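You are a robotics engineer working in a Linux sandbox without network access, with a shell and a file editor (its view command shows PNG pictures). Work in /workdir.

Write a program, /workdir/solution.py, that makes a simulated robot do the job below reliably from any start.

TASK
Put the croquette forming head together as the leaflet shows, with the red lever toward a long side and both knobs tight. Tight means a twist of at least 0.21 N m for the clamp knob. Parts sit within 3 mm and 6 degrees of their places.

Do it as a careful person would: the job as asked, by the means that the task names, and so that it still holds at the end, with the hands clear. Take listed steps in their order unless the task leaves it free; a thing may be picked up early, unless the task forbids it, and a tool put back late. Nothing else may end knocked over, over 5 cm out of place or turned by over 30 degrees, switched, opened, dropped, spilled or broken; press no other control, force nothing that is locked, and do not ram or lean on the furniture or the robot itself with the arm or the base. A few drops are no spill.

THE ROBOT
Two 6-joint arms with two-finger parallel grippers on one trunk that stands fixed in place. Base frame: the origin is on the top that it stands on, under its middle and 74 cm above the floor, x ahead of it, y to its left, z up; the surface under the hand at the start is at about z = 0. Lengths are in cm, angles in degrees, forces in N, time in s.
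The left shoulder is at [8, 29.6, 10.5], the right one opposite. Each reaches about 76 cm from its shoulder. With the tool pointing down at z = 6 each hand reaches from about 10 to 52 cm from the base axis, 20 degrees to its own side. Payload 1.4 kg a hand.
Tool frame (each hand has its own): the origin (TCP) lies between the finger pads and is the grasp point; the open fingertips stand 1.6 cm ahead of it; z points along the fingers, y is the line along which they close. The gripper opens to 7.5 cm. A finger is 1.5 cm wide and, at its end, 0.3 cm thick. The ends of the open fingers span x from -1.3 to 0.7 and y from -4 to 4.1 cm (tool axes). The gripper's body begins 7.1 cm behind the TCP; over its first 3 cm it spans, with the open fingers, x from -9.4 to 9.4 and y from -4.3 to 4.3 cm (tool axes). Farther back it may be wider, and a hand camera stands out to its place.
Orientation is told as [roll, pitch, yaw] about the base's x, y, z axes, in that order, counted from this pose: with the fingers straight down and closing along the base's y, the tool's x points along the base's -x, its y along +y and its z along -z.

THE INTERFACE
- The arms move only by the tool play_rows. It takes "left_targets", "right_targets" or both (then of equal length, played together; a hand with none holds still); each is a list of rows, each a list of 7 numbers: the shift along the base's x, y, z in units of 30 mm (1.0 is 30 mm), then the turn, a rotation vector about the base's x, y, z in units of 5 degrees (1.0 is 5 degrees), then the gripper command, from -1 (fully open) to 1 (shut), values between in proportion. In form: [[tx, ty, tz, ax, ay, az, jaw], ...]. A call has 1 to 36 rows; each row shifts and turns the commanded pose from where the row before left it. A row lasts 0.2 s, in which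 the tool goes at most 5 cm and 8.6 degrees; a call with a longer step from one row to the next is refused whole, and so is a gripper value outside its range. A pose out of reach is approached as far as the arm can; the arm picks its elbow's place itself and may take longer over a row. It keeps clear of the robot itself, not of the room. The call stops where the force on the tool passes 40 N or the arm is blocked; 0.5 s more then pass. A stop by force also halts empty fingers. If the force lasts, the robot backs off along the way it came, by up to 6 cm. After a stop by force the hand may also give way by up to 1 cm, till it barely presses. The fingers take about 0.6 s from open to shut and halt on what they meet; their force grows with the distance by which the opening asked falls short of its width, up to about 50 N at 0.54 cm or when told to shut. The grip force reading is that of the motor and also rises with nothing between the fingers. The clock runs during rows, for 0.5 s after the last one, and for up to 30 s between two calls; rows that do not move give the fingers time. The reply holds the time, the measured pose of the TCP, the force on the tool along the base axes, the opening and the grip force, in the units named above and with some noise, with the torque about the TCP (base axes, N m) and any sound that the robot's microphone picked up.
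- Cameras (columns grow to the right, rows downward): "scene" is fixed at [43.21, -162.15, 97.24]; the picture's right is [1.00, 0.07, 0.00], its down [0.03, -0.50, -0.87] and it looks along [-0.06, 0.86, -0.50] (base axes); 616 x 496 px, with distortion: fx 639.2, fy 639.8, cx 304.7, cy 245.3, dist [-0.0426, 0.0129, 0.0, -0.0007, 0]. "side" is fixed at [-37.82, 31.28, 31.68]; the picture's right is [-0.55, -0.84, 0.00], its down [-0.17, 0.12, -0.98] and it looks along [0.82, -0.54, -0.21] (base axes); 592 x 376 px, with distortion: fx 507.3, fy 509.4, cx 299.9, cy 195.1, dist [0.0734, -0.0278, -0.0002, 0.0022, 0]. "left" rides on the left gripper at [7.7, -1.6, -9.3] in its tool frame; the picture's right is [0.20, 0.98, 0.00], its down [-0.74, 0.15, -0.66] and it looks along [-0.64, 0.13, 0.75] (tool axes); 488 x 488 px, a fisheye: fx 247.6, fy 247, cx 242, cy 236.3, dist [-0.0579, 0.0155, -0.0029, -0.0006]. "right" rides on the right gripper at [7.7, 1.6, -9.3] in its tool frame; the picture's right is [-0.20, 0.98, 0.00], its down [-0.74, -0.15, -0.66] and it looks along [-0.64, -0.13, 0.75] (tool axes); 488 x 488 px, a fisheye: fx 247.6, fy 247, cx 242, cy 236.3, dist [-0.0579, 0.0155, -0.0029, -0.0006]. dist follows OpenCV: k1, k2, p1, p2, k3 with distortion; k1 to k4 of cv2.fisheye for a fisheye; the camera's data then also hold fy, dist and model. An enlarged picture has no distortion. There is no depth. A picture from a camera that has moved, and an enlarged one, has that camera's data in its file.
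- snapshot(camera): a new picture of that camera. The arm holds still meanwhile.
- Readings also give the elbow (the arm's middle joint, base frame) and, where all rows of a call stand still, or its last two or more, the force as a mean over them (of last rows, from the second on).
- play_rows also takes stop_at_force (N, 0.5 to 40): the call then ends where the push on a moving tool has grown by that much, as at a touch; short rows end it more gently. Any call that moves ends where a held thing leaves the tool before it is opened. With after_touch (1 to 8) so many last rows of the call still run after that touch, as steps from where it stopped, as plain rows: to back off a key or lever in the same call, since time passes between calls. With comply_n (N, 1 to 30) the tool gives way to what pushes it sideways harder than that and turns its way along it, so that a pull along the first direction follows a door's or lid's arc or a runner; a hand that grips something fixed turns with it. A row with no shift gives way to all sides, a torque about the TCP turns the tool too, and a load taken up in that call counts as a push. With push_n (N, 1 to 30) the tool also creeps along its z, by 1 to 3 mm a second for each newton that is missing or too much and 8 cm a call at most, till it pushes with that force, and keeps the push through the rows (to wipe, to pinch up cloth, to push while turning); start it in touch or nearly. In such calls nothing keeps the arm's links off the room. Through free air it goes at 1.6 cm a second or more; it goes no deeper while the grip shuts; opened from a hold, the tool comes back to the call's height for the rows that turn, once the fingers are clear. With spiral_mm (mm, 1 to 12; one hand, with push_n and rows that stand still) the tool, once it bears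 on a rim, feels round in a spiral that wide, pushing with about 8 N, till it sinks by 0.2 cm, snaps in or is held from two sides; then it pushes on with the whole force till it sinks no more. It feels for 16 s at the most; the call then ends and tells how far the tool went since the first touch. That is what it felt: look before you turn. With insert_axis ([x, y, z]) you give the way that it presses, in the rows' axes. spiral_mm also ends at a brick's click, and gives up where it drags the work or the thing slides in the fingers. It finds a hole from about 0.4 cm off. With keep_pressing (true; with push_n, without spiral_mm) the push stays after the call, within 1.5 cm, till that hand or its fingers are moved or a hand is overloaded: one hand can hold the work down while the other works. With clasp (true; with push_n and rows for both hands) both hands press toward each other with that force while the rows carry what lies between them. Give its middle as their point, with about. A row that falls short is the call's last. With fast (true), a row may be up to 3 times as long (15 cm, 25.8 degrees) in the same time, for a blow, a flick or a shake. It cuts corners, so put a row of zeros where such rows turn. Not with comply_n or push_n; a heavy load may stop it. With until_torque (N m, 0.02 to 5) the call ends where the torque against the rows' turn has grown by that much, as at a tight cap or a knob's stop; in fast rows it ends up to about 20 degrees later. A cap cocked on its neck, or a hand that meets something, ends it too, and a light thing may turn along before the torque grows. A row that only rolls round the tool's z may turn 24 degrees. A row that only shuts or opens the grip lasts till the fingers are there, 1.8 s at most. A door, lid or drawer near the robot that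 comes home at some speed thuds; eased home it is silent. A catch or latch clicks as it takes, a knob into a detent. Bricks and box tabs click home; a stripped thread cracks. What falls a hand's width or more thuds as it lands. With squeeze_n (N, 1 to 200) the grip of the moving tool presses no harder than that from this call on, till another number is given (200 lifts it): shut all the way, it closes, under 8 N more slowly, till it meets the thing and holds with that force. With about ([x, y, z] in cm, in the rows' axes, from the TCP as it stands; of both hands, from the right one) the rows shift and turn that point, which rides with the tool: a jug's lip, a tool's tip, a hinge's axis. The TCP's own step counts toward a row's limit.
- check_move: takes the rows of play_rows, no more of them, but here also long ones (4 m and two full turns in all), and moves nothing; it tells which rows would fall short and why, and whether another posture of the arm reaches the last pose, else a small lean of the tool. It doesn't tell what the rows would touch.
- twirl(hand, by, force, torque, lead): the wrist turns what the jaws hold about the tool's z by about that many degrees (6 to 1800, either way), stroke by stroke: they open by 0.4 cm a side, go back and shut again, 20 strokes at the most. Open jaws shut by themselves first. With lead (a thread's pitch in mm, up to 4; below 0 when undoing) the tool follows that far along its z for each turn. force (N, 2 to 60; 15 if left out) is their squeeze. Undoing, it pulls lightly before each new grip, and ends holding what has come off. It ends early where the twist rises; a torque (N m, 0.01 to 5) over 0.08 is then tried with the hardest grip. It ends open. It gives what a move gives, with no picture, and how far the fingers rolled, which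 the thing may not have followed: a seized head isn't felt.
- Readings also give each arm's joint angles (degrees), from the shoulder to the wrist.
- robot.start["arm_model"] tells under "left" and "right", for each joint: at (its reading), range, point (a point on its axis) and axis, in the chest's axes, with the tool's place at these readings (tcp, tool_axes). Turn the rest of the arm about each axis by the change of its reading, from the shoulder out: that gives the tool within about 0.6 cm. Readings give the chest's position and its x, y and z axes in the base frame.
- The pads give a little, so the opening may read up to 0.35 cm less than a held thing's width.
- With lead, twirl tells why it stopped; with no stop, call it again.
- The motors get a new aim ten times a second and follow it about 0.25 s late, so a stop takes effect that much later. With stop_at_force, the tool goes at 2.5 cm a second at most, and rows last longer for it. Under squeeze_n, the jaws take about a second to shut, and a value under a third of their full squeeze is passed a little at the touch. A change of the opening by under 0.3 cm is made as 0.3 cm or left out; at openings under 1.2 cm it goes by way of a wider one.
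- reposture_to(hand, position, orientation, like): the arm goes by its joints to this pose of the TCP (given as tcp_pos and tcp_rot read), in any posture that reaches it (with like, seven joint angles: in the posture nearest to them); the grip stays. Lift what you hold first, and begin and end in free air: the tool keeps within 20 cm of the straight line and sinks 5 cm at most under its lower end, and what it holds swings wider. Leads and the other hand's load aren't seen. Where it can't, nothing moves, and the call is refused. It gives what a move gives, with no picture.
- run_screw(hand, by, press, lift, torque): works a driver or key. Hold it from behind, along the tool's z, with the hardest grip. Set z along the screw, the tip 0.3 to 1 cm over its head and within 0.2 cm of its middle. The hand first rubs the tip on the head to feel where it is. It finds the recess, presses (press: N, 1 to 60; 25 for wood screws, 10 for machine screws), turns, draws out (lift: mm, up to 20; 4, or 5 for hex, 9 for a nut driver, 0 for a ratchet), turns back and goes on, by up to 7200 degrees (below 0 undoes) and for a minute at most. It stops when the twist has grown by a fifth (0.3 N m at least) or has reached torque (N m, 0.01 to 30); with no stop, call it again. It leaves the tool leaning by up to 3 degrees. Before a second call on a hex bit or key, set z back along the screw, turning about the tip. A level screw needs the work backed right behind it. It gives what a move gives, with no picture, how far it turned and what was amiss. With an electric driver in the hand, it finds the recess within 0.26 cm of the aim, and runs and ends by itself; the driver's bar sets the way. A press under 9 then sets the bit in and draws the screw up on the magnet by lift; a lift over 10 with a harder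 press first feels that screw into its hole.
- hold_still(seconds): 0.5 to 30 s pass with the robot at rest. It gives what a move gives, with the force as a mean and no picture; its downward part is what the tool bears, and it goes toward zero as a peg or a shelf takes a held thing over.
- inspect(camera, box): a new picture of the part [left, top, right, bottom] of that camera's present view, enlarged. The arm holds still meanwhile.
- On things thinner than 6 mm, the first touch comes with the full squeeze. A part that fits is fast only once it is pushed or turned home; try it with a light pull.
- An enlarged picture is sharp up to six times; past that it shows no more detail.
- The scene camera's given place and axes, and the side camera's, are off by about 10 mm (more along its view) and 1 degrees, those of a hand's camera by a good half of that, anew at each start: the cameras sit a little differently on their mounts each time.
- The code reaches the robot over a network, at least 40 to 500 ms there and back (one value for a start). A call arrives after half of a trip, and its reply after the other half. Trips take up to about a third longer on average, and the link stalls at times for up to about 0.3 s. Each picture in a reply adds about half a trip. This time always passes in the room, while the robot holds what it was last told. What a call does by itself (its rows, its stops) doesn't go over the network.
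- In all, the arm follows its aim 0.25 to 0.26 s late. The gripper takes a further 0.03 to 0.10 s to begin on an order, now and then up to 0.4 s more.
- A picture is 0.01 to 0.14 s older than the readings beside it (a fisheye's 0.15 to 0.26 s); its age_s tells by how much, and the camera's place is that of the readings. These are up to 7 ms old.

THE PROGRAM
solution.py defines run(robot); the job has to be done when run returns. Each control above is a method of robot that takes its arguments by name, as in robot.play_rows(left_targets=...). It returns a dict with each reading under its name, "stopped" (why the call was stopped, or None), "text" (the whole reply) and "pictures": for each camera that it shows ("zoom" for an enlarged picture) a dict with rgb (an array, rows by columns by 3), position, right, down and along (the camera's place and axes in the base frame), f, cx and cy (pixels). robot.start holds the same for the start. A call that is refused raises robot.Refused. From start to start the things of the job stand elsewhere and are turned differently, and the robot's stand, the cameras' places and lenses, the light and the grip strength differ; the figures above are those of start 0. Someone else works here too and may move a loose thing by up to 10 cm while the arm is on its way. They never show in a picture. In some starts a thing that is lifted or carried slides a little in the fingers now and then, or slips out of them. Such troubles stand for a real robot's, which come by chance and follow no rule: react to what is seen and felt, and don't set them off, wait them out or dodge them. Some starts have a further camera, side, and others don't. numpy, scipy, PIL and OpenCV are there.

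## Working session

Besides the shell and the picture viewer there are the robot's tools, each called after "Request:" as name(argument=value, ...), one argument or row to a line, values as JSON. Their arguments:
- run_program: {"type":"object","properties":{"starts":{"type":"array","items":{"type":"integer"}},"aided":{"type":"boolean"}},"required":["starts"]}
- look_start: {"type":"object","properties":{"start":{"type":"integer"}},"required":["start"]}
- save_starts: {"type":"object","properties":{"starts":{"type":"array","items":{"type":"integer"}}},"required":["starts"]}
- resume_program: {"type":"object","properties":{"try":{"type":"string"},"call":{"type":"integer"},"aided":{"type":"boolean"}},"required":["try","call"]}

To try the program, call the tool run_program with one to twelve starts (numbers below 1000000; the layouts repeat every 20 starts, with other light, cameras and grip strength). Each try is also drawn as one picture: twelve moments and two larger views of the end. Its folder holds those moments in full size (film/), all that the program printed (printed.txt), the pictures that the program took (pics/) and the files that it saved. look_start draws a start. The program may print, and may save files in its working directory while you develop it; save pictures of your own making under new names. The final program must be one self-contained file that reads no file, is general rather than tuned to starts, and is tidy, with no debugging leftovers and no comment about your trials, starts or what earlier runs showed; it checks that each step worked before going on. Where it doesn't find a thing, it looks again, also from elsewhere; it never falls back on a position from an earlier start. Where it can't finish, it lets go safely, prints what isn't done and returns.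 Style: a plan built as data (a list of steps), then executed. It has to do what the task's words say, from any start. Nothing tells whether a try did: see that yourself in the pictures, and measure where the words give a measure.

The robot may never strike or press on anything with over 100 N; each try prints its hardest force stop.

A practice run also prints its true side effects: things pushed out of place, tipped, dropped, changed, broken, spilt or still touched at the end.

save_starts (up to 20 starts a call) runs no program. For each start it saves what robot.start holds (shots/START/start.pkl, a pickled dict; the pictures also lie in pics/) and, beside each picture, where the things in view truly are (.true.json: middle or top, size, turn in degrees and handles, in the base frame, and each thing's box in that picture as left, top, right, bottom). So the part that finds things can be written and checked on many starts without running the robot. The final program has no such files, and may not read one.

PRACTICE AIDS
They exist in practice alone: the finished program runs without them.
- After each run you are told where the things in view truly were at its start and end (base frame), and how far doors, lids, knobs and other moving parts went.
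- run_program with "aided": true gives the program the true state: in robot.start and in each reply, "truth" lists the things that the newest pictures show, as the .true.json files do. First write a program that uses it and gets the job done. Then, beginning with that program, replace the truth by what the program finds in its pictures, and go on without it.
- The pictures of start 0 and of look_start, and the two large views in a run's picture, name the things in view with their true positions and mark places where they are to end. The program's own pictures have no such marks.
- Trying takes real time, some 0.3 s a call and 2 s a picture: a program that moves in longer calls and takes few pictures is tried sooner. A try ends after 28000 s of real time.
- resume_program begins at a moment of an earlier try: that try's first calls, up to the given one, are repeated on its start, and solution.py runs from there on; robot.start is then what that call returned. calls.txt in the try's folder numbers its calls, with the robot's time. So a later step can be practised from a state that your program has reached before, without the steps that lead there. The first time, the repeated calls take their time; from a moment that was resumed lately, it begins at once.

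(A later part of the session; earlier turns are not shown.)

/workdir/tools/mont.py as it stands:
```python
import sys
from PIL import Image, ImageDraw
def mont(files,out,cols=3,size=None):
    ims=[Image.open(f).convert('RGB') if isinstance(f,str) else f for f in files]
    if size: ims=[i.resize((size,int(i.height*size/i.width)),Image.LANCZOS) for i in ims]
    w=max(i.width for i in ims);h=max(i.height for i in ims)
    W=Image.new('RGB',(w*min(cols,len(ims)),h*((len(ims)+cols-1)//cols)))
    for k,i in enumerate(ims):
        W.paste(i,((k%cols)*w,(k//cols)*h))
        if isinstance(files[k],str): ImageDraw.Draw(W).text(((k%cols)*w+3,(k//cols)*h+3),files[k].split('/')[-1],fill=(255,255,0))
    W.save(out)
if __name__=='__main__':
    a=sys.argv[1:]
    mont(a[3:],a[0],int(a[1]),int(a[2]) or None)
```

```bash
cd /workdir/runs/004_start1; ls . pics; cut -c1-220 printed.txt | head -110; cd pics; python3 /workdir/tools/mont.py /workdir/pics/a.png 3 0 0[67]*.png
```

```text
.:
calls.txt
film
film.png
log.pkl
pics
printed.txt
solution.py

pics:
000_left.json
000_left.png
000_right.json
000_right.png
000_scene.json
000_scene.png
000_side.json
000_side.png
077_right.json
077_right.png
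078_zoom.json
078_zoom.png
079_zoom.json
079_zoom.png
080_zoom.json
080_zoom.png
081_zoom.json
081_zoom.png
/workdir/runs/004_start1 ['.link', 'solution.py', 'printed.txt', 'pics'] True 2
[0 0 0 0 0 0] 0.9 [39.69, -29.62, 11.93] [0.3, 2.1, 0.0] [-0.1, 0.0, 0.2] [0.4, 26.5, 0.0, 73.4, 82.1, 89.7, 0.4] None [] 0.46
t: 0.9
left_tcp_pos: [29.82, 24.34, 12.94]
left_tcp_rot: [0.0, 1.3, 0.0]
left_force: [0.1, 2.0, 0.1]
left_mean force: [-0.16, 0.01, -0.24]
left_ft_torque: [0.04, 0.04, -0.03]
left_grip_width: 7.5
left_finger_force: 0.0
left_joint angles: [11.2, 4.5, 0.0, 99.1, 77.6, 89.7, 11.2]
left_elbow: [10.0, 29.21, 36.8]
right_tcp_pos: [39.69, -29.62, 11.93]
right_tcp_rot: [0.3, 2.1, 0.0]
right_force: [-0.1, 0.0, 0.2]
right_mean force: [0.11, -0.12, -0.01]
right_ft_torque: [0.01, -0.01, 0.0]
right_grip_width: 7.5
right_finger_force: 0.1
right_joint angles: [0.4, 26.5, 0.0, 73.4, 82.1, 89.7, 0.4]
right_elbow: [19.79, -29.91, 34.11]
right joints allow a turn about the tool's z of: [120.0, -120.0]
chest position: [-0.01, -0.01, 10.49]
chest axes: [[1.0, 0.0, 0.0], [0.0, 1.0, 0.0], [0.0, 0.0, 1.0]]
[0 0 0 0 0 0] 2.2 [39.69, -29.62, 11.93] [0.3, 2.1, 0.0] [0.0, 0.1, -0.1] [0.4, 26.5, 0.0, 73.4, 82.1, 89.7, 0.4] None [] 0.56
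[-5  5  5  0  0  0] 4.0 [35.4, -25.27, 16.02] [0.2, 2.0, 0.1] [2.7, 0.1, 1.2] [7.8, 17.8, 0.0, 76.3, 87.9, 89.6, 7.7] None [] 0.78
[0 0 0 0 0 0] 5.4 [35.4, -25.27, 16.01] [0.2, 2.0, 0.1] [1.6, 0.2, 1.0] [7.8, 17.8, 0.0, 76.3, 87.9, 89.6, 7.6] None [] 0.57
[0.2 0.  0.  0.  0.  0. ] 6.4 [35.35, -25.25, 16.01] [0.3, 2.0, 0.1] [-0.8, -0.5, -0.2] [7.7, 17.6, 0.0, 76.5, 87.8, 89.4, 7.6] None [] 0.81
[0.2 0.  0.  0.  0.  0. ] 7.4 [35.44, -25.22, 16.13] [0.4, 1.6, 0.1] [0.0, -0.3, -0.5] [7.8, 17.6, 0.0, 76.2, 87.8, 89.4, 7.6] None [] 0.49
[0.2 0.  0.  0.  0.  0. ] 8.4 [35.59, -25.22, 16.14] [0.4, 1.5, 0.1] [-1.6, -0.4, -1.1] [7.7, 17.9, 0.0, 75.8, 87.8, 89.4, 7.6] None [] 0.52
[0.2 0.  0.  0.  0.  0. ] 9.4 [35.76, -25.18, 16.11] [0.3, 1.5, 0.1] [-1.1, -0.7, -0.8] [7.8, 18.3, 0.0, 75.4, 87.8, 89.5, 7.7] None [] 0.44
[0.2 0.  0.  0.  0.  0. ] 10.4 [35.76, -25.18, 16.11] [0.4, 1.5, 0.1] [-1.0, -0.2, -1.5] [7.8, 18.3, 0.0, 75.4, 87.8, 89.5, 7.7] None [] 0.52
[0.2 0.  0.  0.  0.  0. ] 11.4 [35.94, -25.15, 16.06] [0.4, 1.5, 0.1] [-1.2, -0.6, -1.0] [7.8, 18.7, 0.0, 75.0, 87.8, 89.5, 7.7] None [] 0.83
[0.2 0.  0.  0.  0.  0. ] 12.4 [36.19, -25.12, 16.04] [0.4, 1.4, 0.1] [-1.8, -0.6, -0.2] [7.8, 19.1, 0.0, 74.3, 87.9, 89.4, 7.7] None [] 0.52
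[0.2 0.  0.  0.  0.  0. ] 13.4 [36.33, -25.17, 15.98] [0.4, 1.3, 0.0] [1.8, 0.3, 0.2] [7.7, 19.4, 0.0, 74.1, 87.8, 89.5, 7.6] None [] 0.53
[0.2 0.  0.  0.  0.  0. ] 14.3 [36.52, -25.13, 16.01] [0.4, 1.3, 0.0] [-1.2, 0.2, -1.1] [7.7, 19.9, 0.0, 73.4, 87.9, 89.5, 7.6] None [] 0.44
[0.2 0.  0.  0.  0.  0. ] 15.4 [36.68, -25.14, 15.91] [0.4, 1.3, 0.0] [-1.4, 0.2, -1.1] [7.7, 20.3, 0.0, 73.1, 87.9, 89.5, 7.6] None [] 0.46
[-0.2  0.   0.   0.   0.   0. ] 16.4 [36.67, -25.1, 15.91] [0.4, 1.3, 0.1] [1.1, -0.5, -0.3] [7.7, 20.2, 0.0, 73.1, 87.9, 89.5, 7.7] None [] 0.78
[-0.2  0.   0.   0.   0.   0. ] 17.4 [36.53, -25.1, 15.81] [0.3, 1.6, 0.1] [1.9, 0.5, -0.3] [7.7, 20.1, 0.0, 73.6, 87.9, 89.5, 7.7] None [] 0.5
[-0.2  0.   0.   0.   0.   0. ] 18.3 [36.39, -25.13, 15.85] [0.3, 1.6, 0.1] [2.2, 0.3, 1.3] [7.7, 19.7, 0.0, 74.0, 87.8, 89.5, 7.6] None [] 0.43
[-0.2  0.   0.   0.   0.   0. ] 19.3 [36.1, -25.26, 15.9] [0.3, 1.6, 0.0] [5.7, 0.8, 2.8] [7.6, 19.1, 0.0, 74.8, 87.8, 89.5, 7.6] None [] 0.44
[-0.2  0.   0.   0.   0.   0. ] 20.3 [35.92, -25.18, 15.94] [0.3, 1.7, 0.1] [3.0, -0.5, 1.6] [7.7, 18.7, 0.0, 75.1, 87.8, 89.5, 7.6] None [] 0.42
[-0.2  0.   0.   0.   0.   0. ] 21.3 [35.67, -25.18, 15.96] [0.3, 1.7, 0.1] [3.8, 0.5, 1.8] [7.8, 18.1, 0.0, 75.9, 87.6, 89.5, 7.7] None [] 0.46
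[-0.2  0.   0.   0.   0.   0. ] 22.3 [35.51, -25.2, 15.99] [0.3, 1.7, 0.1] [3.2, 0.9, 2.2] [7.8, 17.9, 0.0, 76.2, 87.6, 89.5, 7.7] None [] 0.76
[-0.2  0.   0.   0.   0.   0. ] 23.3 [35.34, -25.17, 16.03] [0.3, 1.7, 0.1] [1.7, 0.1, 1.3] [7.9, 17.4, 0.0, 76.7, 87.5, 89.5, 7.8] None [] 0.43
[-0.2  0.   0.   0.   0.   0. ] 24.2 [35.15, -25.18, 16.0] [0.3, 1.7, 0.1] [3.4, 1.1, 2.1] [7.9, 16.9, 0.0, 77.5, 87.3, 89.5, 7.8] None [] 0.5
[-0.2  0.   0.   0.   0.   0. ] 25.2 [34.89, -25.22, 16.01] [0.3, 1.7, 0.1] [1.8, 0.1, 2.1] [7.9, 16.4, 0.0, 78.1, 87.2, 89.5, 7.8] None [] 0.42
[0.  0.2 0.  0.  0.  0. ] 26.1 [34.86, -25.08, 16.01] [0.3, 1.8, 0.1] [1.1, -0.2, 1.0] [8.1, 16.4, 0.0, 78.1, 87.2, 89.4, 8.1] None [] 0.42
[0.  0.2 0.  0.  0.  0. ] 27.2 [34.84, -24.81, 16.02] [0.3, 1.8, 0.1] [-1.3, 0.1, -1.7] [8.6, 16.4, 0.0, 78.1, 87.2, 89.4, 8.5] None [] 0.46
[0.  0.2 0.  0.  0.  0. ] 28.2 [34.81, -24.64, 16.03] [0.3, 1.8, 0.2] [0.4, -0.4, 0.7] [8.9, 16.4, 0.0, 78.1, 87.2, 89.4, 8.8] None [] 0.84
[0.  0.2 0.  0.  0.  0. ] 29.1 [34.81, -24.35, 16.02] [0.3, 1.6, 0.2] [-0.6, -0.5, 0.5] [9.4, 16.4, 0.0, 78.1, 87.1, 89.4, 9.2] None [] 0.43
[0.  0.2 0.  0.  0.  0. ] 30.1 [34.82, -24.14, 16.0] [0.3, 1.5, 0.1] [0.3, -0.2, -0.9] [9.7, 16.4, 0.0, 78.1, 87.0, 89.4, 9.6] None [] 0.51
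[0.  0.2 0.  0.  0.  0. ] 31.1 [34.79, -24.03, 16.04] [0.3, 1.6, 0.1] [-2.6, -1.2, -2.5] [9.9, 16.4, 0.0, 77.9, 87.1, 89.4, 9.8] None [] 0.56
[0.  0.2 0.  0.  0.  0. ] 32.1 [34.79, -23.77, 16.05] [0.3, 1.5, 0.1] [-0.6, -0.6, -0.4] [10.4, 16.4, 0.0, 78.0, 87.0, 89.4, 10.3] None [] 0.48
[0.  0.2 0.  0.  0.  0. ] 33.1 [34.74, -23.59, 16.04] [0.3, 1.5, 0.2] [-0.4, -0.6, -0.7] [10.7, 16.4, 0.0, 78.0, 87.0, 89.4, 10.5] None [] 0.5
[0.  0.2 0.  0.  0.  0. ] 34.2 [34.76, -23.45, 16.04] [0.3, 1.4, 0.2] [-1.2, -0.4, -1.1] [10.9, 16.5, 0.0, 77.8, 87.0, 89.4, 10.7] None [] 1.04
[0.  0.2 0.  0.  0.  0. ] 35.1 [34.77, -23.14, 16.05] [0.3, 1.4, 0.1] [-1.5, -0.9, -1.6] [11.4, 16.6, 0.0, 77.6, 87.1, 89.4, 11.2] None [] 0.46
[ 0.  -0.2  0.   0.   0.   0. ] 36.1 [34.84, -23.25, 16.05] [0.3, 1.3, 0.0] [-0.3, -0.5, -0.1] [11.2, 16.6, 0.0, 77.6, 86.9, 89.4, 11.2] None [] 0.43
[ 0.  -0.2  0.   0.   0.   0. ] 37.1 [34.88, -23.38, 16.04] [0.3, 1.3, -0.1] [-0.8, 0.6, -0.4] [10.9, 16.6, 0.0, 77.6, 87.0, 89.4, 11.0] None [] 0.46
[ 0.  -0.2  0.   0.   0.   0. ] 38.1 [34.88, -23.52, 16.05] [0.3, 1.3, -0.1] [-0.5, 0.1, 0.8] [10.7, 16.6, 0.0, 77.6, 87.0, 89.4, 10.8] None [] 0.51
[ 0.  -0.2  0.   0.   0.   0. ] 39.1 [34.94, -23.81, 16.03] [0.3, 1.3, -0.1] [0.5, 0.2, 0.3] [10.2, 16.6, 0.0, 77.6, 87.0, 89.4, 10.3] None [] 0.43
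[ 0.  -0.2  0.   0.   0.   0. ] 40.1 [34.97, -23.97, 16.04] [0.3, 1.3, -0.1] [-0.2, 0.0, -1.0] [10.0, 16.6, 0.0, 77.6, 87.0, 89.4, 10.1] None [] 0.82
[ 0.  -0.2  0.   0.   0.   0. ] 41.1 [35.01, -24.2, 16.03] [0.3, 1.3, -0.1] [0.2, 0.9, 1.0] [9.6, 16.6, 0.0, 77.7, 87.0, 89.4, 9.7] None [] 0.42
[ 0.  -0.2  0.   0.   0.   0. ] 42.0 [35.01, -24.42, 15.99] [0.3, 1.4, -0.1] [0.5, 0.7, 0.5] [9.2, 16.6, 0.0, 77.8, 87.0, 89.4, 9.3] None [] 0.43
[ 0.  -0.2  0.   0.   0.   0. ] 43.0 [34.88, -24.6, 15.88] [0.3, 1.7, -0.1] [-2.7, 0.7, 0.1] [8.9, 16.5, 0.0, 78.2, 86.9, 89.4, 9.0] None [] 0.45
[ 0.  -0.2  0.   0.   0.   0. ] 44.0 [34.93, -24.82, 15.91] [0.3, 1.6, -0.1] [3.4, 1.5, 1.9] [8.6, 16.4, 0.0, 78.2, 86.9, 89.4, 8.7] None [] 0.49
[ 0.  -0.2  0.   0.   0.   0. ] 44.9 [34.96, -25.08, 15.9] [0.3, 1.7, -0.1] [0.3, 0.9, 0.7] [8.1, 16.4, 0.0, 78.3, 86.9, 89.4, 8.2] None [] 0.44
[0.  0.  0.2 0.  0.  0. ] 46.0 [34.95, -25.06, 16.02] [0.3, 1.7, -0.1] [-4.4, 0.4, -3.8] [8.1, 16.5, 0.0, 78.0, 87.2, 89.4, 8.2] None [] 0.84
[0.  0.  0.2 0.  0.  0. ] 46.9 [34.95, -25.1, 16.16] [0.3, 1.5, -0.1] [-1.0, -0.1, -0.9] [8.1, 16.4, 0.0, 77.7, 87.3, 89.4, 8.2] None [] 0.54
[0.  0.  0.2 0.  0.  0. ] 47.9 [34.93, -25.07, 16.33] [0.3, 1.6, -0.1] [-0.1, 1.5, -1.2] [8.1, 16.4, 0.0, 77.3, 87.7, 89.4, 8.2] None [] 0.44
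[0.  0.  0.2 0.  0.  0. ] 48.9 [34.95, -25.07, 16.33] [0.3, 1.5, -0.1] [0.1, 0.2, -1.5] [8.1, 16.4, 0.0, 77.3, 87.7, 89.4, 8.2] None [] 0.42
[0.  0.  0.2 0.  0.  0. ] 49.8 [34.88, -25.11, 16.52] [0.4, 0.9, -0.1] [1.0, 0.4, 0.6] [8.1, 15.8, 0.0, 77.5, 87.5, 89.4, 8.2] None [] 0.42
[0.  0.  0.2 0.  0.  0. ] 50.8 [34.83, -25.13, 16.55] [0.4, 1.0, -0.1] [0.5, 0.9, 0.8] [8.1, 15.8, 0.0, 77.5, 87.7, 89.4, 8.2] None [] 0.45
[0.  0.  0.2 0.  0.  0. ] 51.8 [34.84, -25.12, 16.54] [0.4, 1.0, -0.1] [1.4, 0.3, 0.7] [8.1, 15.8, 0.0, 77.5, 87.7, 89.4, 8.2] None [] 0.85
[0.  0.  0.2 0.  0.  0. ] 52.8 [34.8, -25.13, 16.59] [0.4, 1.0, -0.2] [2.4, 0.6, 1.0] [8.1, 15.7, 0.0, 77.5, 87.7, 89.4, 8.2] None [] 0.44
[0.  0.  0.2 0.  0.  0. ] 53.8 [34.78, -25.09, 16.81] [0.5, 0.4, -0.1] [1.0, -0.6, -0.2] [8.1, 15.2, 0.0, 77.5, 87.6, 89.4, 8.2] None [] 0.4
[0.  0.  0.2 0.  0.  0. ] 54.8 [34.76, -25.1, 16.82] [0.5, 0.5, -0.1] [1.2, 0.3, -0.3] [8.1, 15.2, 0.0, 77.5, 87.7, 89.4, 8.2] None [] 0.41
[ 0.   0.  -0.2  0.   0.   0. ] 55.7 [34.74, -25.09, 16.63] [0.5, 0.6, -0.1] [0.5, -0.8, 1.8] [8.1, 15.2, 0.0, 78.0, 87.3, 89.4, 8.2] None [] 0.42
[ 0.   0.  -0.2  0.   0.   0. ] 56.7 [34.81, -25.12, 16.47] [0.5, 0.5, -0.1] [0.1, -0.3, 0.7] [8.1, 15.2, 0.0, 78.3, 86.9, 89.4, 8.2] None [] 0.45
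[ 0.   0.  -0.2  0.   0.   0. ] 57.7 [34.81, -25.09, 16.27] [0.5, 0.6, -0.1] [1.4, 0.9, 0.6] [8.1, 15.2, 0.0, 78.8, 86.5, 89.4, 8.2] None [] 0.81
[ 0.   0.  -0.2  0.   0.   0. ] 58.7 [34.76, -25.1, 15.97] [0.5, 0.8, -0.1] [1.6, 0.7, 0.5] [8.1, 15.1, 0.0, 79.6, 85.9, 89.4, 8.2] None [] 0.53
[ 0.   0.  -0.2  0.   0.   0. ] 59.7 [34.73, -25.11, 15.75] [0.4, 0.9, -0.1] [0.9, 0.7, 1.6] [8.1, 15.1, 0.0, 80.2, 85.5, 89.4, 8.2] None [] 0.42
[ 0.   0.  -0.2  0.   0.   0. ] 60.7 [34.76, -25.05, 15.55] [0.4, 0.8, -0.1] [1.7, 0.0, 1.8] [8.2, 15.0, 0.0, 80.8, 84.9, 89.4, 8.3] None [] 0.47
[ 0.   0.  -0.2  0.   0.   0. ] 61.7 [34.77, -25.08, 15.44] [0.4, 0.8, -0.1] [2.2, 0.4, 0.5] [8.2, 15.0, 0.0, 81.0, 84.7, 89.4, 8.2] None [] 0.44
[ 0.   0.  -0.2  0.   0.   0. ] 62.7 [34.78, -25.11, 15.23] [0.4, 0.8, -0.1] [1.5, 0.5, 0.7] [8.1, 15.0, 0.0, 81.6, 84.2, 89.4, 8.2] None [] 0.42
[ 0.   0.  -0.2  0.   0.   0. ] 63.7 [34.76, -25.05, 14.98] [0.4, 0.8, -0.1] [1.1, 0.7, 0.5] [8.2, 14.9, 0.0, 82.2, 83.7, 89.4, 8.3] None [] 0.78
[ 0.   0.  -0.2  0.   0.   0. ] 64.6 [34.77, -25.08, 14.81] [0.4, 0.8, -0.1] [0.6, 0.0, 1.2] [8.2, 14.8, 0.0, 82.7, 83.2, 89.4, 8.2] None [] 0.4
{'stopped': None, 'text': 'right hand would fall short: row 1, 2 (row 1: joint 4 at its end (1 is at the shoulder); short by 9.6 cm and 0.0 degrees; no clear posture reaches the last pose from here; it does with the tool
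taken dict_keys(['stopped', 'text', 'taken', 'truth', 'pictures'])
1.27 times; it has an f, cx and cy of its own dict_keys(['stopped', 'text', '1.27 times; it has an f, cx and cy of its own', 'truth', 'pictures']) (488, 488, 3)
0.46 times; it has an f, cx and cy of its own dict_keys(['stopped', 'text', '0.46 times; it has an f, cx and cy of its own', 'truth', 'pictures']) (488, 488, 3)
5.95 times; it has an f, cx and cy of its own dict_keys(['stopped', 'text', '5.95 times; it has an f, cx and cy of its own', 'truth', 'pictures']) (488, 488, 3)
1.04 times; it has an f, cx and cy of its own dict_keys(['stopped', 'text', '1.04 times; it has an f, cx and cy of its own', 'truth', 'pictures']) (488, 488, 3)
[{'name': 'forming head plate', 'centre': [42.2, -20.5, 3.6], 'size': [19.0, 13.0, 7.2], 'yaw': -44.0, 'tilt': 0, 'foot_top_z': [0.0, 7.2]}, {'name': 'iris jaw', 'centre': [7.5, -11.6, 1.5], 'size': [5.6, 5.5, 3.0], 'yaw
{'camera': 'right'} {'right': {'position': array([ 27.09, -23.5 ,  24.39]), 'right': array([0.2056, 0.9787, 0.006 ]), 'down': array([ 0.7473, -0.161 ,  0.6448]), 'along': array([ 0.632 , -0.128 , -0.7643]), 'f': 247.6, '
{'camera': 'right', 'box': [100, 100, 380, 380]} {'zoom': {'position': array([ 27.09, -23.5 ,  24.39]), 'right': array([0.2056, 0.9787, 0.006 ]), 'down': array([ 0.7473, -0.161 ,  0.6448]), 'along': array([ 0.632 , -0.12
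{'camera': 'right', 'box': [0, 0, 488, 488]} {'zoom': {'position': array([ 27.09, -23.51,  24.39]), 'right': array([0.2056, 0.9787, 0.006 ]), 'down': array([ 0.7473, -0.161 ,  0.6448]), 'along': array([ 0.632 , -0.128 , 
{'camera': 'right', 'box': [200, 200, 280, 280]} {'zoom': {'position': array([ 27.09, -23.51,  24.39]), 'right': array([0.2056, 0.9787, 0.006 ]), 'down': array([ 0.7473, -0.161 ,  0.6448]), 'along': array([ 0.632 , -0.12
{'camera': 'right', 'box': [300, 50, 460, 150]} {'zoom': {'position': array([ 27.09, -23.51,  24.39]), 'right': array([0.2056, 0.9787, 0.006 ]), 'down': array([ 0.7473, -0.161 ,  0.6448]), 'along': array([ 0.632 , -0.128
```

View /workdir/pics/a.png

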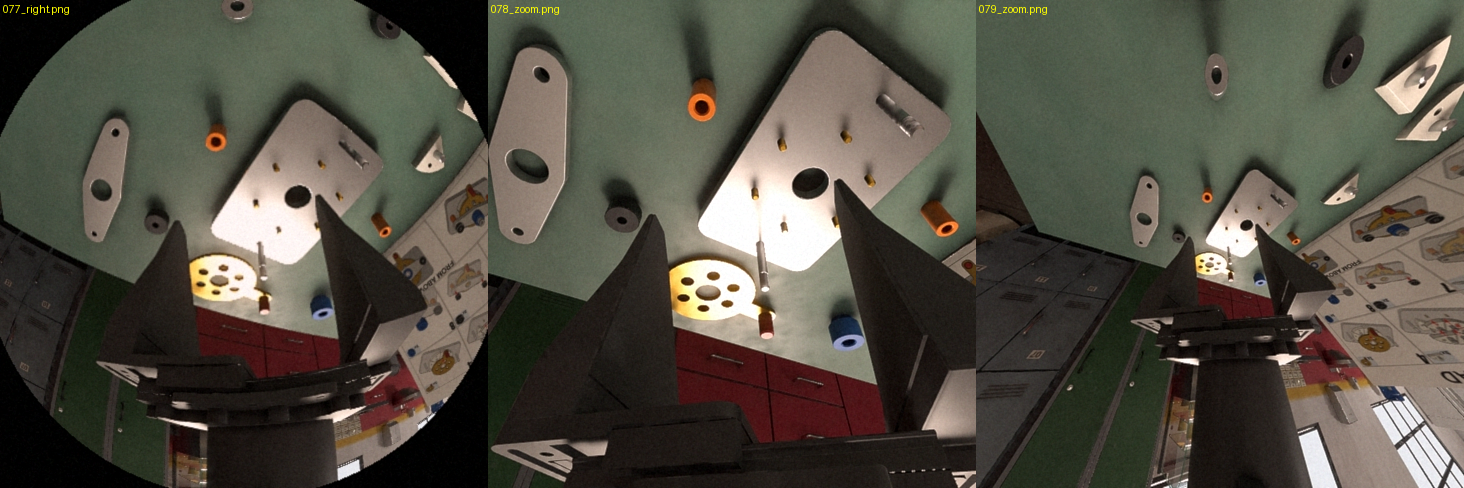

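```bash
cd /workdir; grep -a "fall short" runs/004_start1/printed.txt; cat > tools/rect.py <<'E'
import json,numpy as np,cv2
from PIL import Image
def load(fn):
    c=json.load(open(fn.replace('.png','.json')));c['rgb']=np.array(Image.open(fn).convert('RGB'))
    for k in('position','right','down','along'):c[k]=np.array(c[k])
    return c
def proj(c,P):
    d=P-c['position'];z=d@c['along']
    return np.stack([c['cx']+c['f']*(d@c['right'])/z,c['cy']+c['f']*(d@c['down'])/z],-1)
def back(c,u,v,z):
    d=c['along']+c['right']*(u-c['cx'])/c['f']+c['down']*(v-c['cy'])/c['f']
    return c['position']+d*(z-c['position'][2])/d[2]
def rect(c,ctr,yaw,z,half,n=600):
    g=(np.arange(n)-n/2)*2*half/n;X,Y=np.meshgrid(g,-g);a=np.radians(yaw)
    P=np.stack([ctr[0]+X*np.cos(a)-Y*np.sin(a),ctr[1]+X*np.sin(a)+Y*np.cos(a),X*0+z],-1)
    uv=proj(c,P).astype(np.float32)
    im=cv2.remap(c['rgb'],uv[...,0],uv[...,1],cv2.INTER_CUBIC)
    ov=im.copy()
    for k in range(-int(half),int(half)+1):
        p=int(round(n/2+k*n/2/half));col=(255,0,0) if k==0 else (0,255,255)
        cv2.line(ov,(p,0),(p,n),col,1);cv2.line(ov,(0,p),(n,p),col,1)
    return Image.fromarray(cv2.addWeighted(im,.7,ov,.3,0))
E
cat > tools/t1.py <<'E'
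import sys;sys.path.insert(0,'/workdir/tools')
from rect import *;from mont import mont
L=lambda i:load(f'/workdir/runs/003_start8/pics/{i:03d}_zoom.png')
c=L(17);print(back(c,327,250,1.2),back(c,235,25,7.2),back(c,231,128,1.2),back(c,445,289,7.2),back(c,434,390,1.2))
ims=[rect(c,back(c,327,250,1.2),-42,1.2,10.5)]
c=L(10);ims.append(rect(c,back(c,340,214,1.2),39,1.2,5))
c=L(11);ims.append(rect(c,back(c,314,270,1.2),-21,1.2,5))
c=L(12);ims.append(rect(c,back(c,257,264,.8),141,.8,10.5))
c=L(13);ims.append(rect(c,back(c,300,235,1),-40,1,10.5))
c=L(14);ims.append(rect(c,back(c,277,226,3.4),0,3.4,3))
mont(ims,'/workdir/pics/a.png',3)
E
python3 tools/t1.py
```

```text
{'stopped': None, 'text': 'right hand would fall short: row 1, 2 (row 1: joint 4 at its end (1 is at the shoulder); short by 9.6 cm and 0.0 degrees; no clear posture reaches the last pose from here; it does with the tool turned by [0.0, -30.0, 0.0] degrees about the base axes)', 'right hand would fall short': 'row 1, 2 (row 1: joint 4 at its end (1 is at the shoulder); short by 9.6 cm and 0.0 degrees; no clear posture reaches the last pose from here; it does with the tool turned by [0.0, -30.0, 0.0] degrees about the base axes)', 'truth': [{'name': 'forming head plate', 'centre': [42.2, -20.5, 3.6], 'size': [19.0, 13.0, 7.2], 'yaw': -44.0, 'tilt': 0, 'foot_top_z': [0.0, 7.2]}, {'name': 'iris jaw', 'centre': [7.5, -11.6, 1.5], 'size': [5.6, 5.5, 3.0], 'yaw': 111.0, 'tilt': 0, 'foot_top_z': [0.0, 3.0]}, {'name': 'iris jaw', 'centre': [13.0, -1.9, 1.5], 'size': [5.6, 5.5, 3.0], 'yaw': 78.0, 'tilt': 0, 'foot_top_z': [0.0, 3.0]}, {'name': 'iris jaw', 'centre': [27.2, 0.6, 1.5], 'size': [5.6, 5.5, 3.0], 'yaw': 85.0, 'tilt': 0, 'foot_top_z': [0.0, 3.0]}, {'name': 'iris jaw', 'centre': [14.2, -23.8, 1.5], 'size': [5.6,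 5.5, 3.0], 'yaw': 109.0, 'tilt': 0, 'foot_top_z': [0.0, 3.0]}, {'name': 'iris jaw', 'centre': [39.3, -1.2, 1.5], 'size': [5.6, 5.5, 3.0], 'yaw': -12.0, 'tilt': 0, 'foot_top_z': [0.0, 3.0]}, {'name': 'iris jaw', 'centre': [32.4, 7.3, 1.5], 'size': [5.6, 5.5, 3.0], 'yaw': -135.0, 'tilt': 0, 'foot_top_z': [0.0, 3.0]}, {'name': 'drive ring', 'centre': [56.6, -32.1, 1.7], 'size': [11.2, 15.5, 3.4], 'yaw': 131.0, 'tilt': 0, 'foot_top_z': [0.0, 3.4]}, {'name': 'bridge plate', 'centre': [35.1, -42.4, 0.5], 'size': [18.8, 5.6, 1.0], 'yaw': -44.0, 'tilt': 0, 'foot_top_z': [0.0, 1.0]}, {'name': 'dough nozzle', 'centre': [66.1, -18.2, 1.7], 'size': [4.0, 4.0, 3.4], 'yaw': -145.0, 'tilt': 0, 'foot_top_z': [0.0, 3.4]}, {'name': 'filling tube', 'centre': [21.9, -22.2, 2.2], 'size': [2.4, 2.4, 4.4], 'yaw': -55.0, 'tilt': 0, 'foot_top_z': [0.0, 4.4]}, {'name': 'spacer sleeve', 'centre': [49.0, -9.3, 1.6], 'size': [1.8, 1.7, 3.2], 'yaw': 158.0, 'tilt': 0, 'foot_top_z': [0.0, 3.2]}, {'name': 'spacer sleeve', 'centre': [33.4, -27.0, 1.6], 'size': [1.8, 1.7, 3.2], 'yaw': 145.0, 'tilt': 0, 'foot_top_z': [0.0, 3.2]}, {'name': 'clamp knob', 'centre': [23.8, -7.9, 0.9], 'size': [3.0, 3.0, 1.8], 'yaw': -16.0, 'tilt': 0, 'foot_top_z': [0.0, 1.8]}, {'name': 'clamp knob', 'centre': [41.5, -37.3, 0.9], 'size': [3.0, 3.0, 1.8], 'yaw': -32.0, 'tilt': 0, 'foot_top_z': [0.0, 1.8]}, {'name': 'forming head leaflet', 'centre': [53.6, 9.8, 13.3], 'size': [42.0, 19.3, 26.5], 'yaw': -45.0, 'tilt': 0, 'foot_top_z': [0.0, 26.5]}], 'pictures': {}}
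[ 51.18500272 -17.46716066   1.2       ] [ 45.37929174 -12.54604139   7.2       ] [ 45.3731999  -12.33614329   1.2       ] [ 57.05003505 -23.14999052   7.2       ] [ 57.11588872 -22.84506419   1.2       ]
```

View /workdir/pics/a.png

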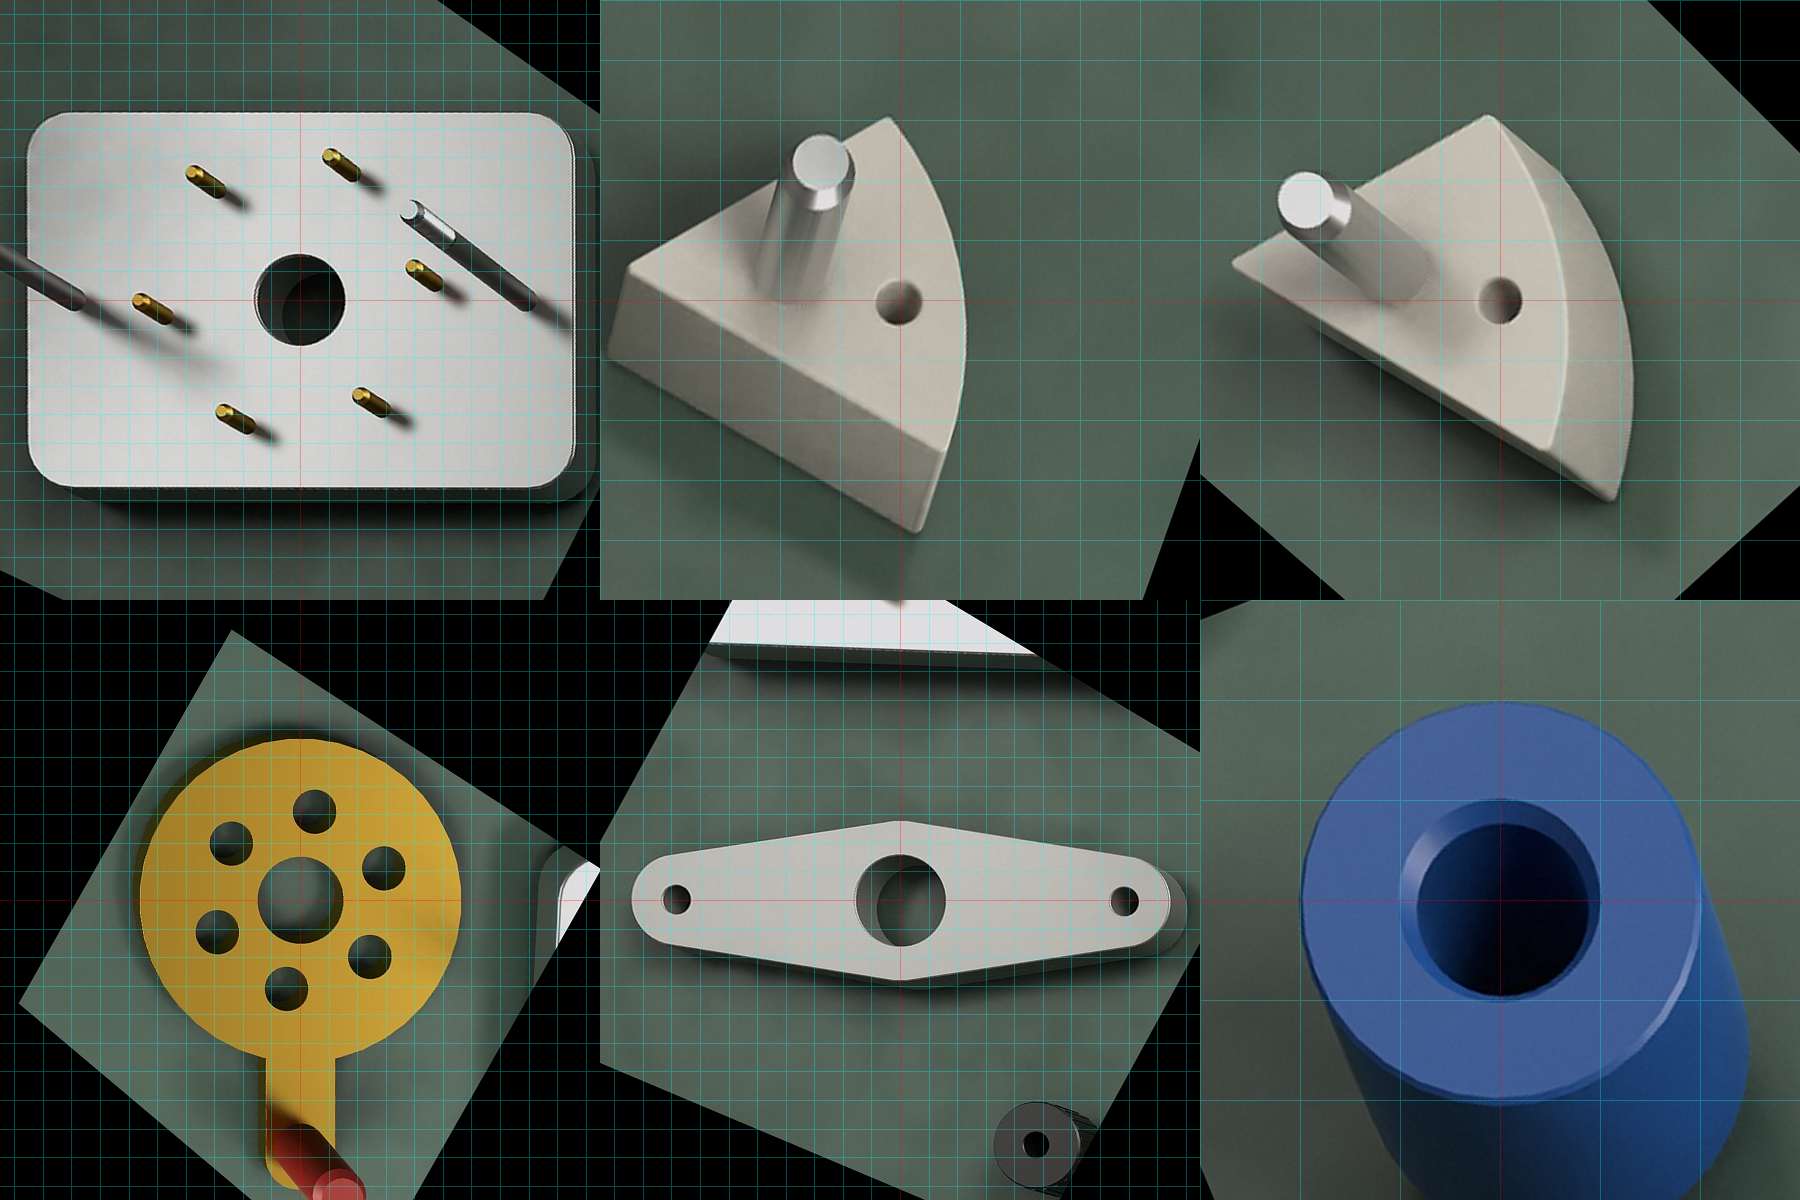

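```bash
mkdir -p /workdir/src; cd /workdir; cat > src/kin.py <<'E'
import numpy as np
from scipy.spatial.transform import Rotation

UP = np.array([0.0, 0.0, 1.0])
DOWN_AXES = np.diag([-1.0, 1.0, -1.0])


def turn(vec):
    """Rotation matrix of a rotation vector (radians)."""
    x, y, z = vec
    a = (x * x + y * y + z * z) ** 0.5
    if a < 1e-12:
        return np.eye(3)
    k = np.array([[0, -z, y], [z, 0, -x], [-y, x, 0]]) / a
    return np.eye(3) + np.sin(a) * k + (1 - np.cos(a)) * k @ k


def turn_of(R):
    return Rotation.from_matrix(R).as_rotvec()


def about_z(deg):
    return turn([0, 0, np.radians(deg)])


def pose(R=None, p=(0, 0, 0)):
    T = np.eye(4)
    if R is not None:
        T[:3, :3] = R
    T[:3, 3] = p
    return T


def flat(x, y, yaw=0.0, z=0.0):
    return pose(about_z(yaw), (x, y, z))


def inv(T):
    return pose(T[:3, :3].T, -T[:3, :3].T @ T[:3, 3])


def apply(T, P):
    return np.asarray(P, float) @ T[:3, :3].T + T[:3, 3]


def nudge(T, d):
    """T shifted by d[:3] and turned by d[3:] in its own frame."""
    return T @ pose(turn(d[3:]), d[:3])


def gap(A, B):
    """The d for which nudge(A, d) is B."""
    D = inv(A) @ B
    return np.r_[D[:3, 3], turn_of(D[:3, :3])]


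def yaw_of(T):
    return np.degrees(np.arctan2(T[1, 0] - T[0, 1], T[0, 0] + T[1, 1]))


def wrap(deg, period=360.0):
    return (deg + period / 2) % period - period / 2


def unit(v):
    v = np.asarray(v, float)
    return v / (np.linalg.norm(v, axis=-1, keepdims=True) + 1e-12)


def nearest_rotation(M):
    u, _, vt = np.linalg.svd(M)
    return u @ vt


class Chain:
    """Forward and inverse kinematics of one arm, in the base frame."""

    JOINTS = [0, 1, 3, 4, 5, 6]

    def __init__(self, start, side):
        m = start["arm_model"][side]
        chest = np.array(start["chest position"])
        self.zero = np.radians(m["at"])[self.JOINTS]
        self.limits = np.radians(m["range"])[self.JOINTS]
        self.points = np.array(m["point"])[self.JOINTS] + chest
        self.axes = unit(np.array(m["axis"])[self.JOINTS])
        self.tool = pose(nearest_rotation(np.array(m["tool_axes"]).T), m["tcp"] + chest)

    def frames(self, q):
        """The tool's pose, and a point on and the direction of each joint's axis."""
        R, p = np.eye(3), np.zeros(3)
        points, axes = np.empty((6, 3)), np.empty((6, 3))
        for i in range(6):
            points[i], axes[i] = R @ self.points[i] + p, R @ self.axes[i]
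            R = turn(axes[i] * (q[i] - self.zero[i])) @ R
            p = points[i] - R @ self.points[i]
        return pose(R, p) @ self.tool, points, axes

    def forward(self, q):
        return self.frames(q)[0]

    def jacobian(self, q):
        T, points, axes = self.frames(q)
        return T, np.vstack([np.cross(axes, T[:3, 3] - points).T, axes.T])

    def inverse(self, T, q):
        """Joint angles near q that reach T (limits not applied), or None."""
        q = np.array(q, float)
        w = np.array([1, 1, 1, 20, 20, 20.0])
        for _ in range(40):
            F, J = self.jacobian(q)
            e = w * np.r_[T[:3, 3] - F[:3, 3], turn_of(T[:3, :3] @ F[:3, :3].T)]
            if e @ e < 1e-8:
                return q
            J = w[:, None] * J
            step = np.linalg.solve(J.T @ J + 0.05 * np.eye(6), J.T @ e)
            q += step * min(1.0, 0.5 / np.abs(step).max())
        return None

    def margin(self, q):
        """Degrees to the nearest joint limit."""
        return np.degrees(np.minimum(q - self.limits[:, 0], self.limits[:, 1] - q).min())
E
cat > src/log.py <<'E'
import pickle as _pk, time as _time
class Log:
    def __init__(s,robot): s.r=robot; s.start=robot.start; s.log=[('start',{},s.strip(robot.start))]; s.Refused=robot.Refused; s.n=0
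    def strip(s,r):
        d=dict(r); d['pictures']={k:{a:b for a,b in p.items() if a!='rgb'} for k,p in r.get('pictures',{}).items()}; return d
    def __getattr__(s,n):
        def f(**k):
            r=getattr(s.r,n)(**k); s.log.append((n,k,s.strip(r))); return r
        return f
    def save(s): _pk.dump(s.log,open('log.pkl','wb'))
E
cat > tools/t2.py <<'E'
import sys;sys.path.insert(0,'/workdir/src')
from kin import *
import pickle
np.set_printoptions(precision=3,suppress=True,linewidth=200)
L=pickle.load(open('/workdir/runs/004_start1/log.pkl','rb'))
st=L[0][2];ch=Chain(st,'right')
for n,k,r in L[::8]:
    if 'right_tcp_pos' not in r: continue
    q=np.radians(r['right_joint angles'])[ch.JOINTS]
    T=ch.forward(q)
    R=Rotation.from_euler('xyz',r['right_tcp_rot'],degrees=True).as_matrix()@DOWN_AXES
    print(T[:3,3]-r['right_tcp_pos'],np.degrees(turn_of(T[:3,:3]@R.T)))
p=st['pictures']['right']
C=pose(nearest_rotation(np.array([p['right'],p['down'],p['along']]).T),p['position'])
print(inv(ch.tool)@C)
for s in range(6):
    st=pickle.load(open(f'/workdir/shots/{s}/start.pkl','rb'));ch=Chain(st,'right');p=st['pictures']['right']
    C=pose(nearest_rotation(np.array([p['right'],p['down'],p['along']]).T),p['position'])
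    print((inv(ch.tool)@C)[:3].ravel().round(4))
T,P,A=ch.frames(np.radians([0,0,90,90,90,0]));print(T,P,A)
E
python3 tools/t2.py
```

```text
[ 0.015 -0.011  0.027] [-0.01  -0.1    0.003]
[-0.005 -0.005 -0.046] [-0.001  0.052  0.   ]
[-0.031 -0.038 -0.01 ] [-0.015  0.051 -0.1  ]
[ 0.005 -0.024 -0.014] [-0.031  0.051  0.001]
[-0.007  0.01  -0.024] [ 0.039 -0.015 -0.001]
[-0.038  0.026 -0.006] [ 0.077  0.081 -0.001]
[-0.01  -0.004 -0.012] [ 0.098 -0.03  -0.002]
[0.001 0.028 0.003] [ 0.041 -0.02   0.003]
[-0.018  0.031 -0.008] [ 0.098 -0.023  0.101]
[[-0.204 -0.738 -0.643  7.83 ]
 [ 0.979 -0.155 -0.133  1.649]
 [-0.002 -0.657  0.754 -9.483]
 [ 0.     0.     0.     1.   ]]
[-0.203 -0.738 -0.643  7.681  0.979 -0.153 -0.134  1.564  0.    -0.657  0.754 -9.481]
[-0.204 -0.738 -0.643  7.83   0.979 -0.155 -0.133  1.649 -0.002 -0.657  0.754 -9.483]
[-0.201 -0.738 -0.644  8.035  0.98  -0.151 -0.133  1.717  0.001 -0.658  0.753 -9.379]
[-0.204 -0.738 -0.643  7.772  0.979 -0.154 -0.134  1.561 -0.    -0.657  0.754 -9.488]
[-0.202 -0.739 -0.643  7.701  0.979 -0.152 -0.133  1.532  0.    -0.656  0.754 -9.463]
[-0.204 -0.738 -0.643  7.772  0.979 -0.153 -0.135  1.493  0.001 -0.657  0.754 -9.528]
[[ -1.      0.     -0.     28.101]
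 [  0.      1.     -0.    -29.995]
 [  0.     -0.     -1.     18.872]
 [  0.      0.      0.      1.   ]] [[  6.    -29.99    6.41 ]
 [  8.    -29.992  10.5  ]
 [  7.998 -29.983  36.904]
 [ 32.504 -29.987  42.901]
 [ 36.445 -29.989  35.504]
 [ 32.496 -29.989  31.974]] [[ 0.  0.  1.]
 [ 0.  1.  0.]
 [ 0.  1.  0.]
 [ 0.  1.  0.]
 [-1.  0.  0.]
 [-0. -0. -1.]]
```

```bash
cd /workdir; cat > src/exp_common.py <<'E'
np.set_printoptions(precision=2,suppress=True,linewidth=200)
class Mover:
    def __init__(s,R):
        s.R=R; s.ch=Chain(R.start,'right'); s.last=R.start; s.cmd=s.read(); s.jaw=-1
    def read(s):
        r=s.last
        return pose(Rotation.from_euler('xyz',r['right_tcp_rot'],degrees=True).as_matrix()@DOWN_AXES,r['right_tcp_pos'])
    def q(s): return np.radians(s.last['right_joint angles'])[s.ch.JOINTS]
    def play(s,Ts,**k):
        rows=[];A=s.cmd
        for T in Ts:
            rows.append(list((T[:3,3]-A[:3,3])/3)+list(np.degrees(turn_of(T[:3,:3]@A[:3,:3].T))/5)+[s.jaw]);A=T
        for i in range(0,len(rows),36):
            s.last=s.R.play_rows(right_targets=[[float(x) for x in r] for r in rows[i:i+36]],**k)
            if s.last['stopped']: print('STOP',s.last['stopped'])
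        s.cmd=A
        return s.last
    def line(s,B,A=None,v=2.5,w=7):
        A=s.cmd if A is None else A
        d=B[:3,3]-A[:3,3];r=turn_of(B[:3,:3]@A[:3,:3].T)
        n=max(1,int(np.ceil(max(np.linalg.norm(d)/v,np.degrees(np.linalg.norm(r))/w))))
        return [pose(turn(r*t)@A[:3,:3],A[:3,3]+d*t) for t in np.arange(1,n+1)/n]
    def go(s,B,**k): return s.play(s.line(B)+[B],**k)
    def goq(s,q1):
        q0=s.ch.inverse(s.cmd,s.q())
        n=int(np.ceil(np.degrees(np.abs(q1-q0).sum())/7))+1
        return s.play([s.ch.forward(q0+(q1-q0)*t) for t in np.arange(1,n+1)/n]+[s.ch.forward(q1)])
def tool(p,yaw,lean=0,laz=0):
    a=np.radians(laz)
    return pose(turn(np.radians(lean)*np.array([np.sin(a),-np.cos(a),0]))@about_z(yaw)@DOWN_AXES,p)
E
cat > src/exp1.py <<'E'
def run(robot):
    R=Log(robot);M=Mover(R);ch=M.ch
    tr=[t for t in robot.start['truth'] if t['name']=='forming head plate'][0]
    c=np.array(tr['centre'][:2]+[1.2])
    p=robot.start['pictures']['right']
    TC=inv(ch.tool)@pose(nearest_rotation(np.array([p['right'],p['down'],p['along']]).T),p['position'])
    rng=np.random.default_rng(1);qs=[]
    while len(qs)<36:
        pos=np.r_[c[:2]+rng.uniform(-18,8,2),rng.uniform(12,22)]
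        T=tool(pos,rng.uniform(-90,130),rng.uniform(0,30),rng.uniform(-90,130))
        q=ch.inverse(T,M.q())
        if q is None or ch.margin(q)<3: continue
        if pos[0]+pos[1]>36 or pos[1]>-2: continue
        C=T@TC;v=apply(inv(C),c)
        if v[2]<0 or abs(v[0]/v[2])>.45 or not -.7<v[1]/v[2]<-.1 or C[2,3]<15: continue
        qs.append(q)
    cur=M.q()
    while qs:
        i=int(np.argmin([np.abs(q-cur).sum() for q in qs]));cur=qs.pop(i)
        r=M.goq(cur);print(np.degrees(cur),np.degrees(M.q()-cur),M.read()[:3,3]-M.cmd[:3,3])
        R.snapshot(camera='right')
        R.inspect(camera='right',box=[104,30,380,306])
    R.save()
E
cat src/kin.py src/log.py src/exp_common.py src/exp1.py > solution.py
```

```text
(no output)
```

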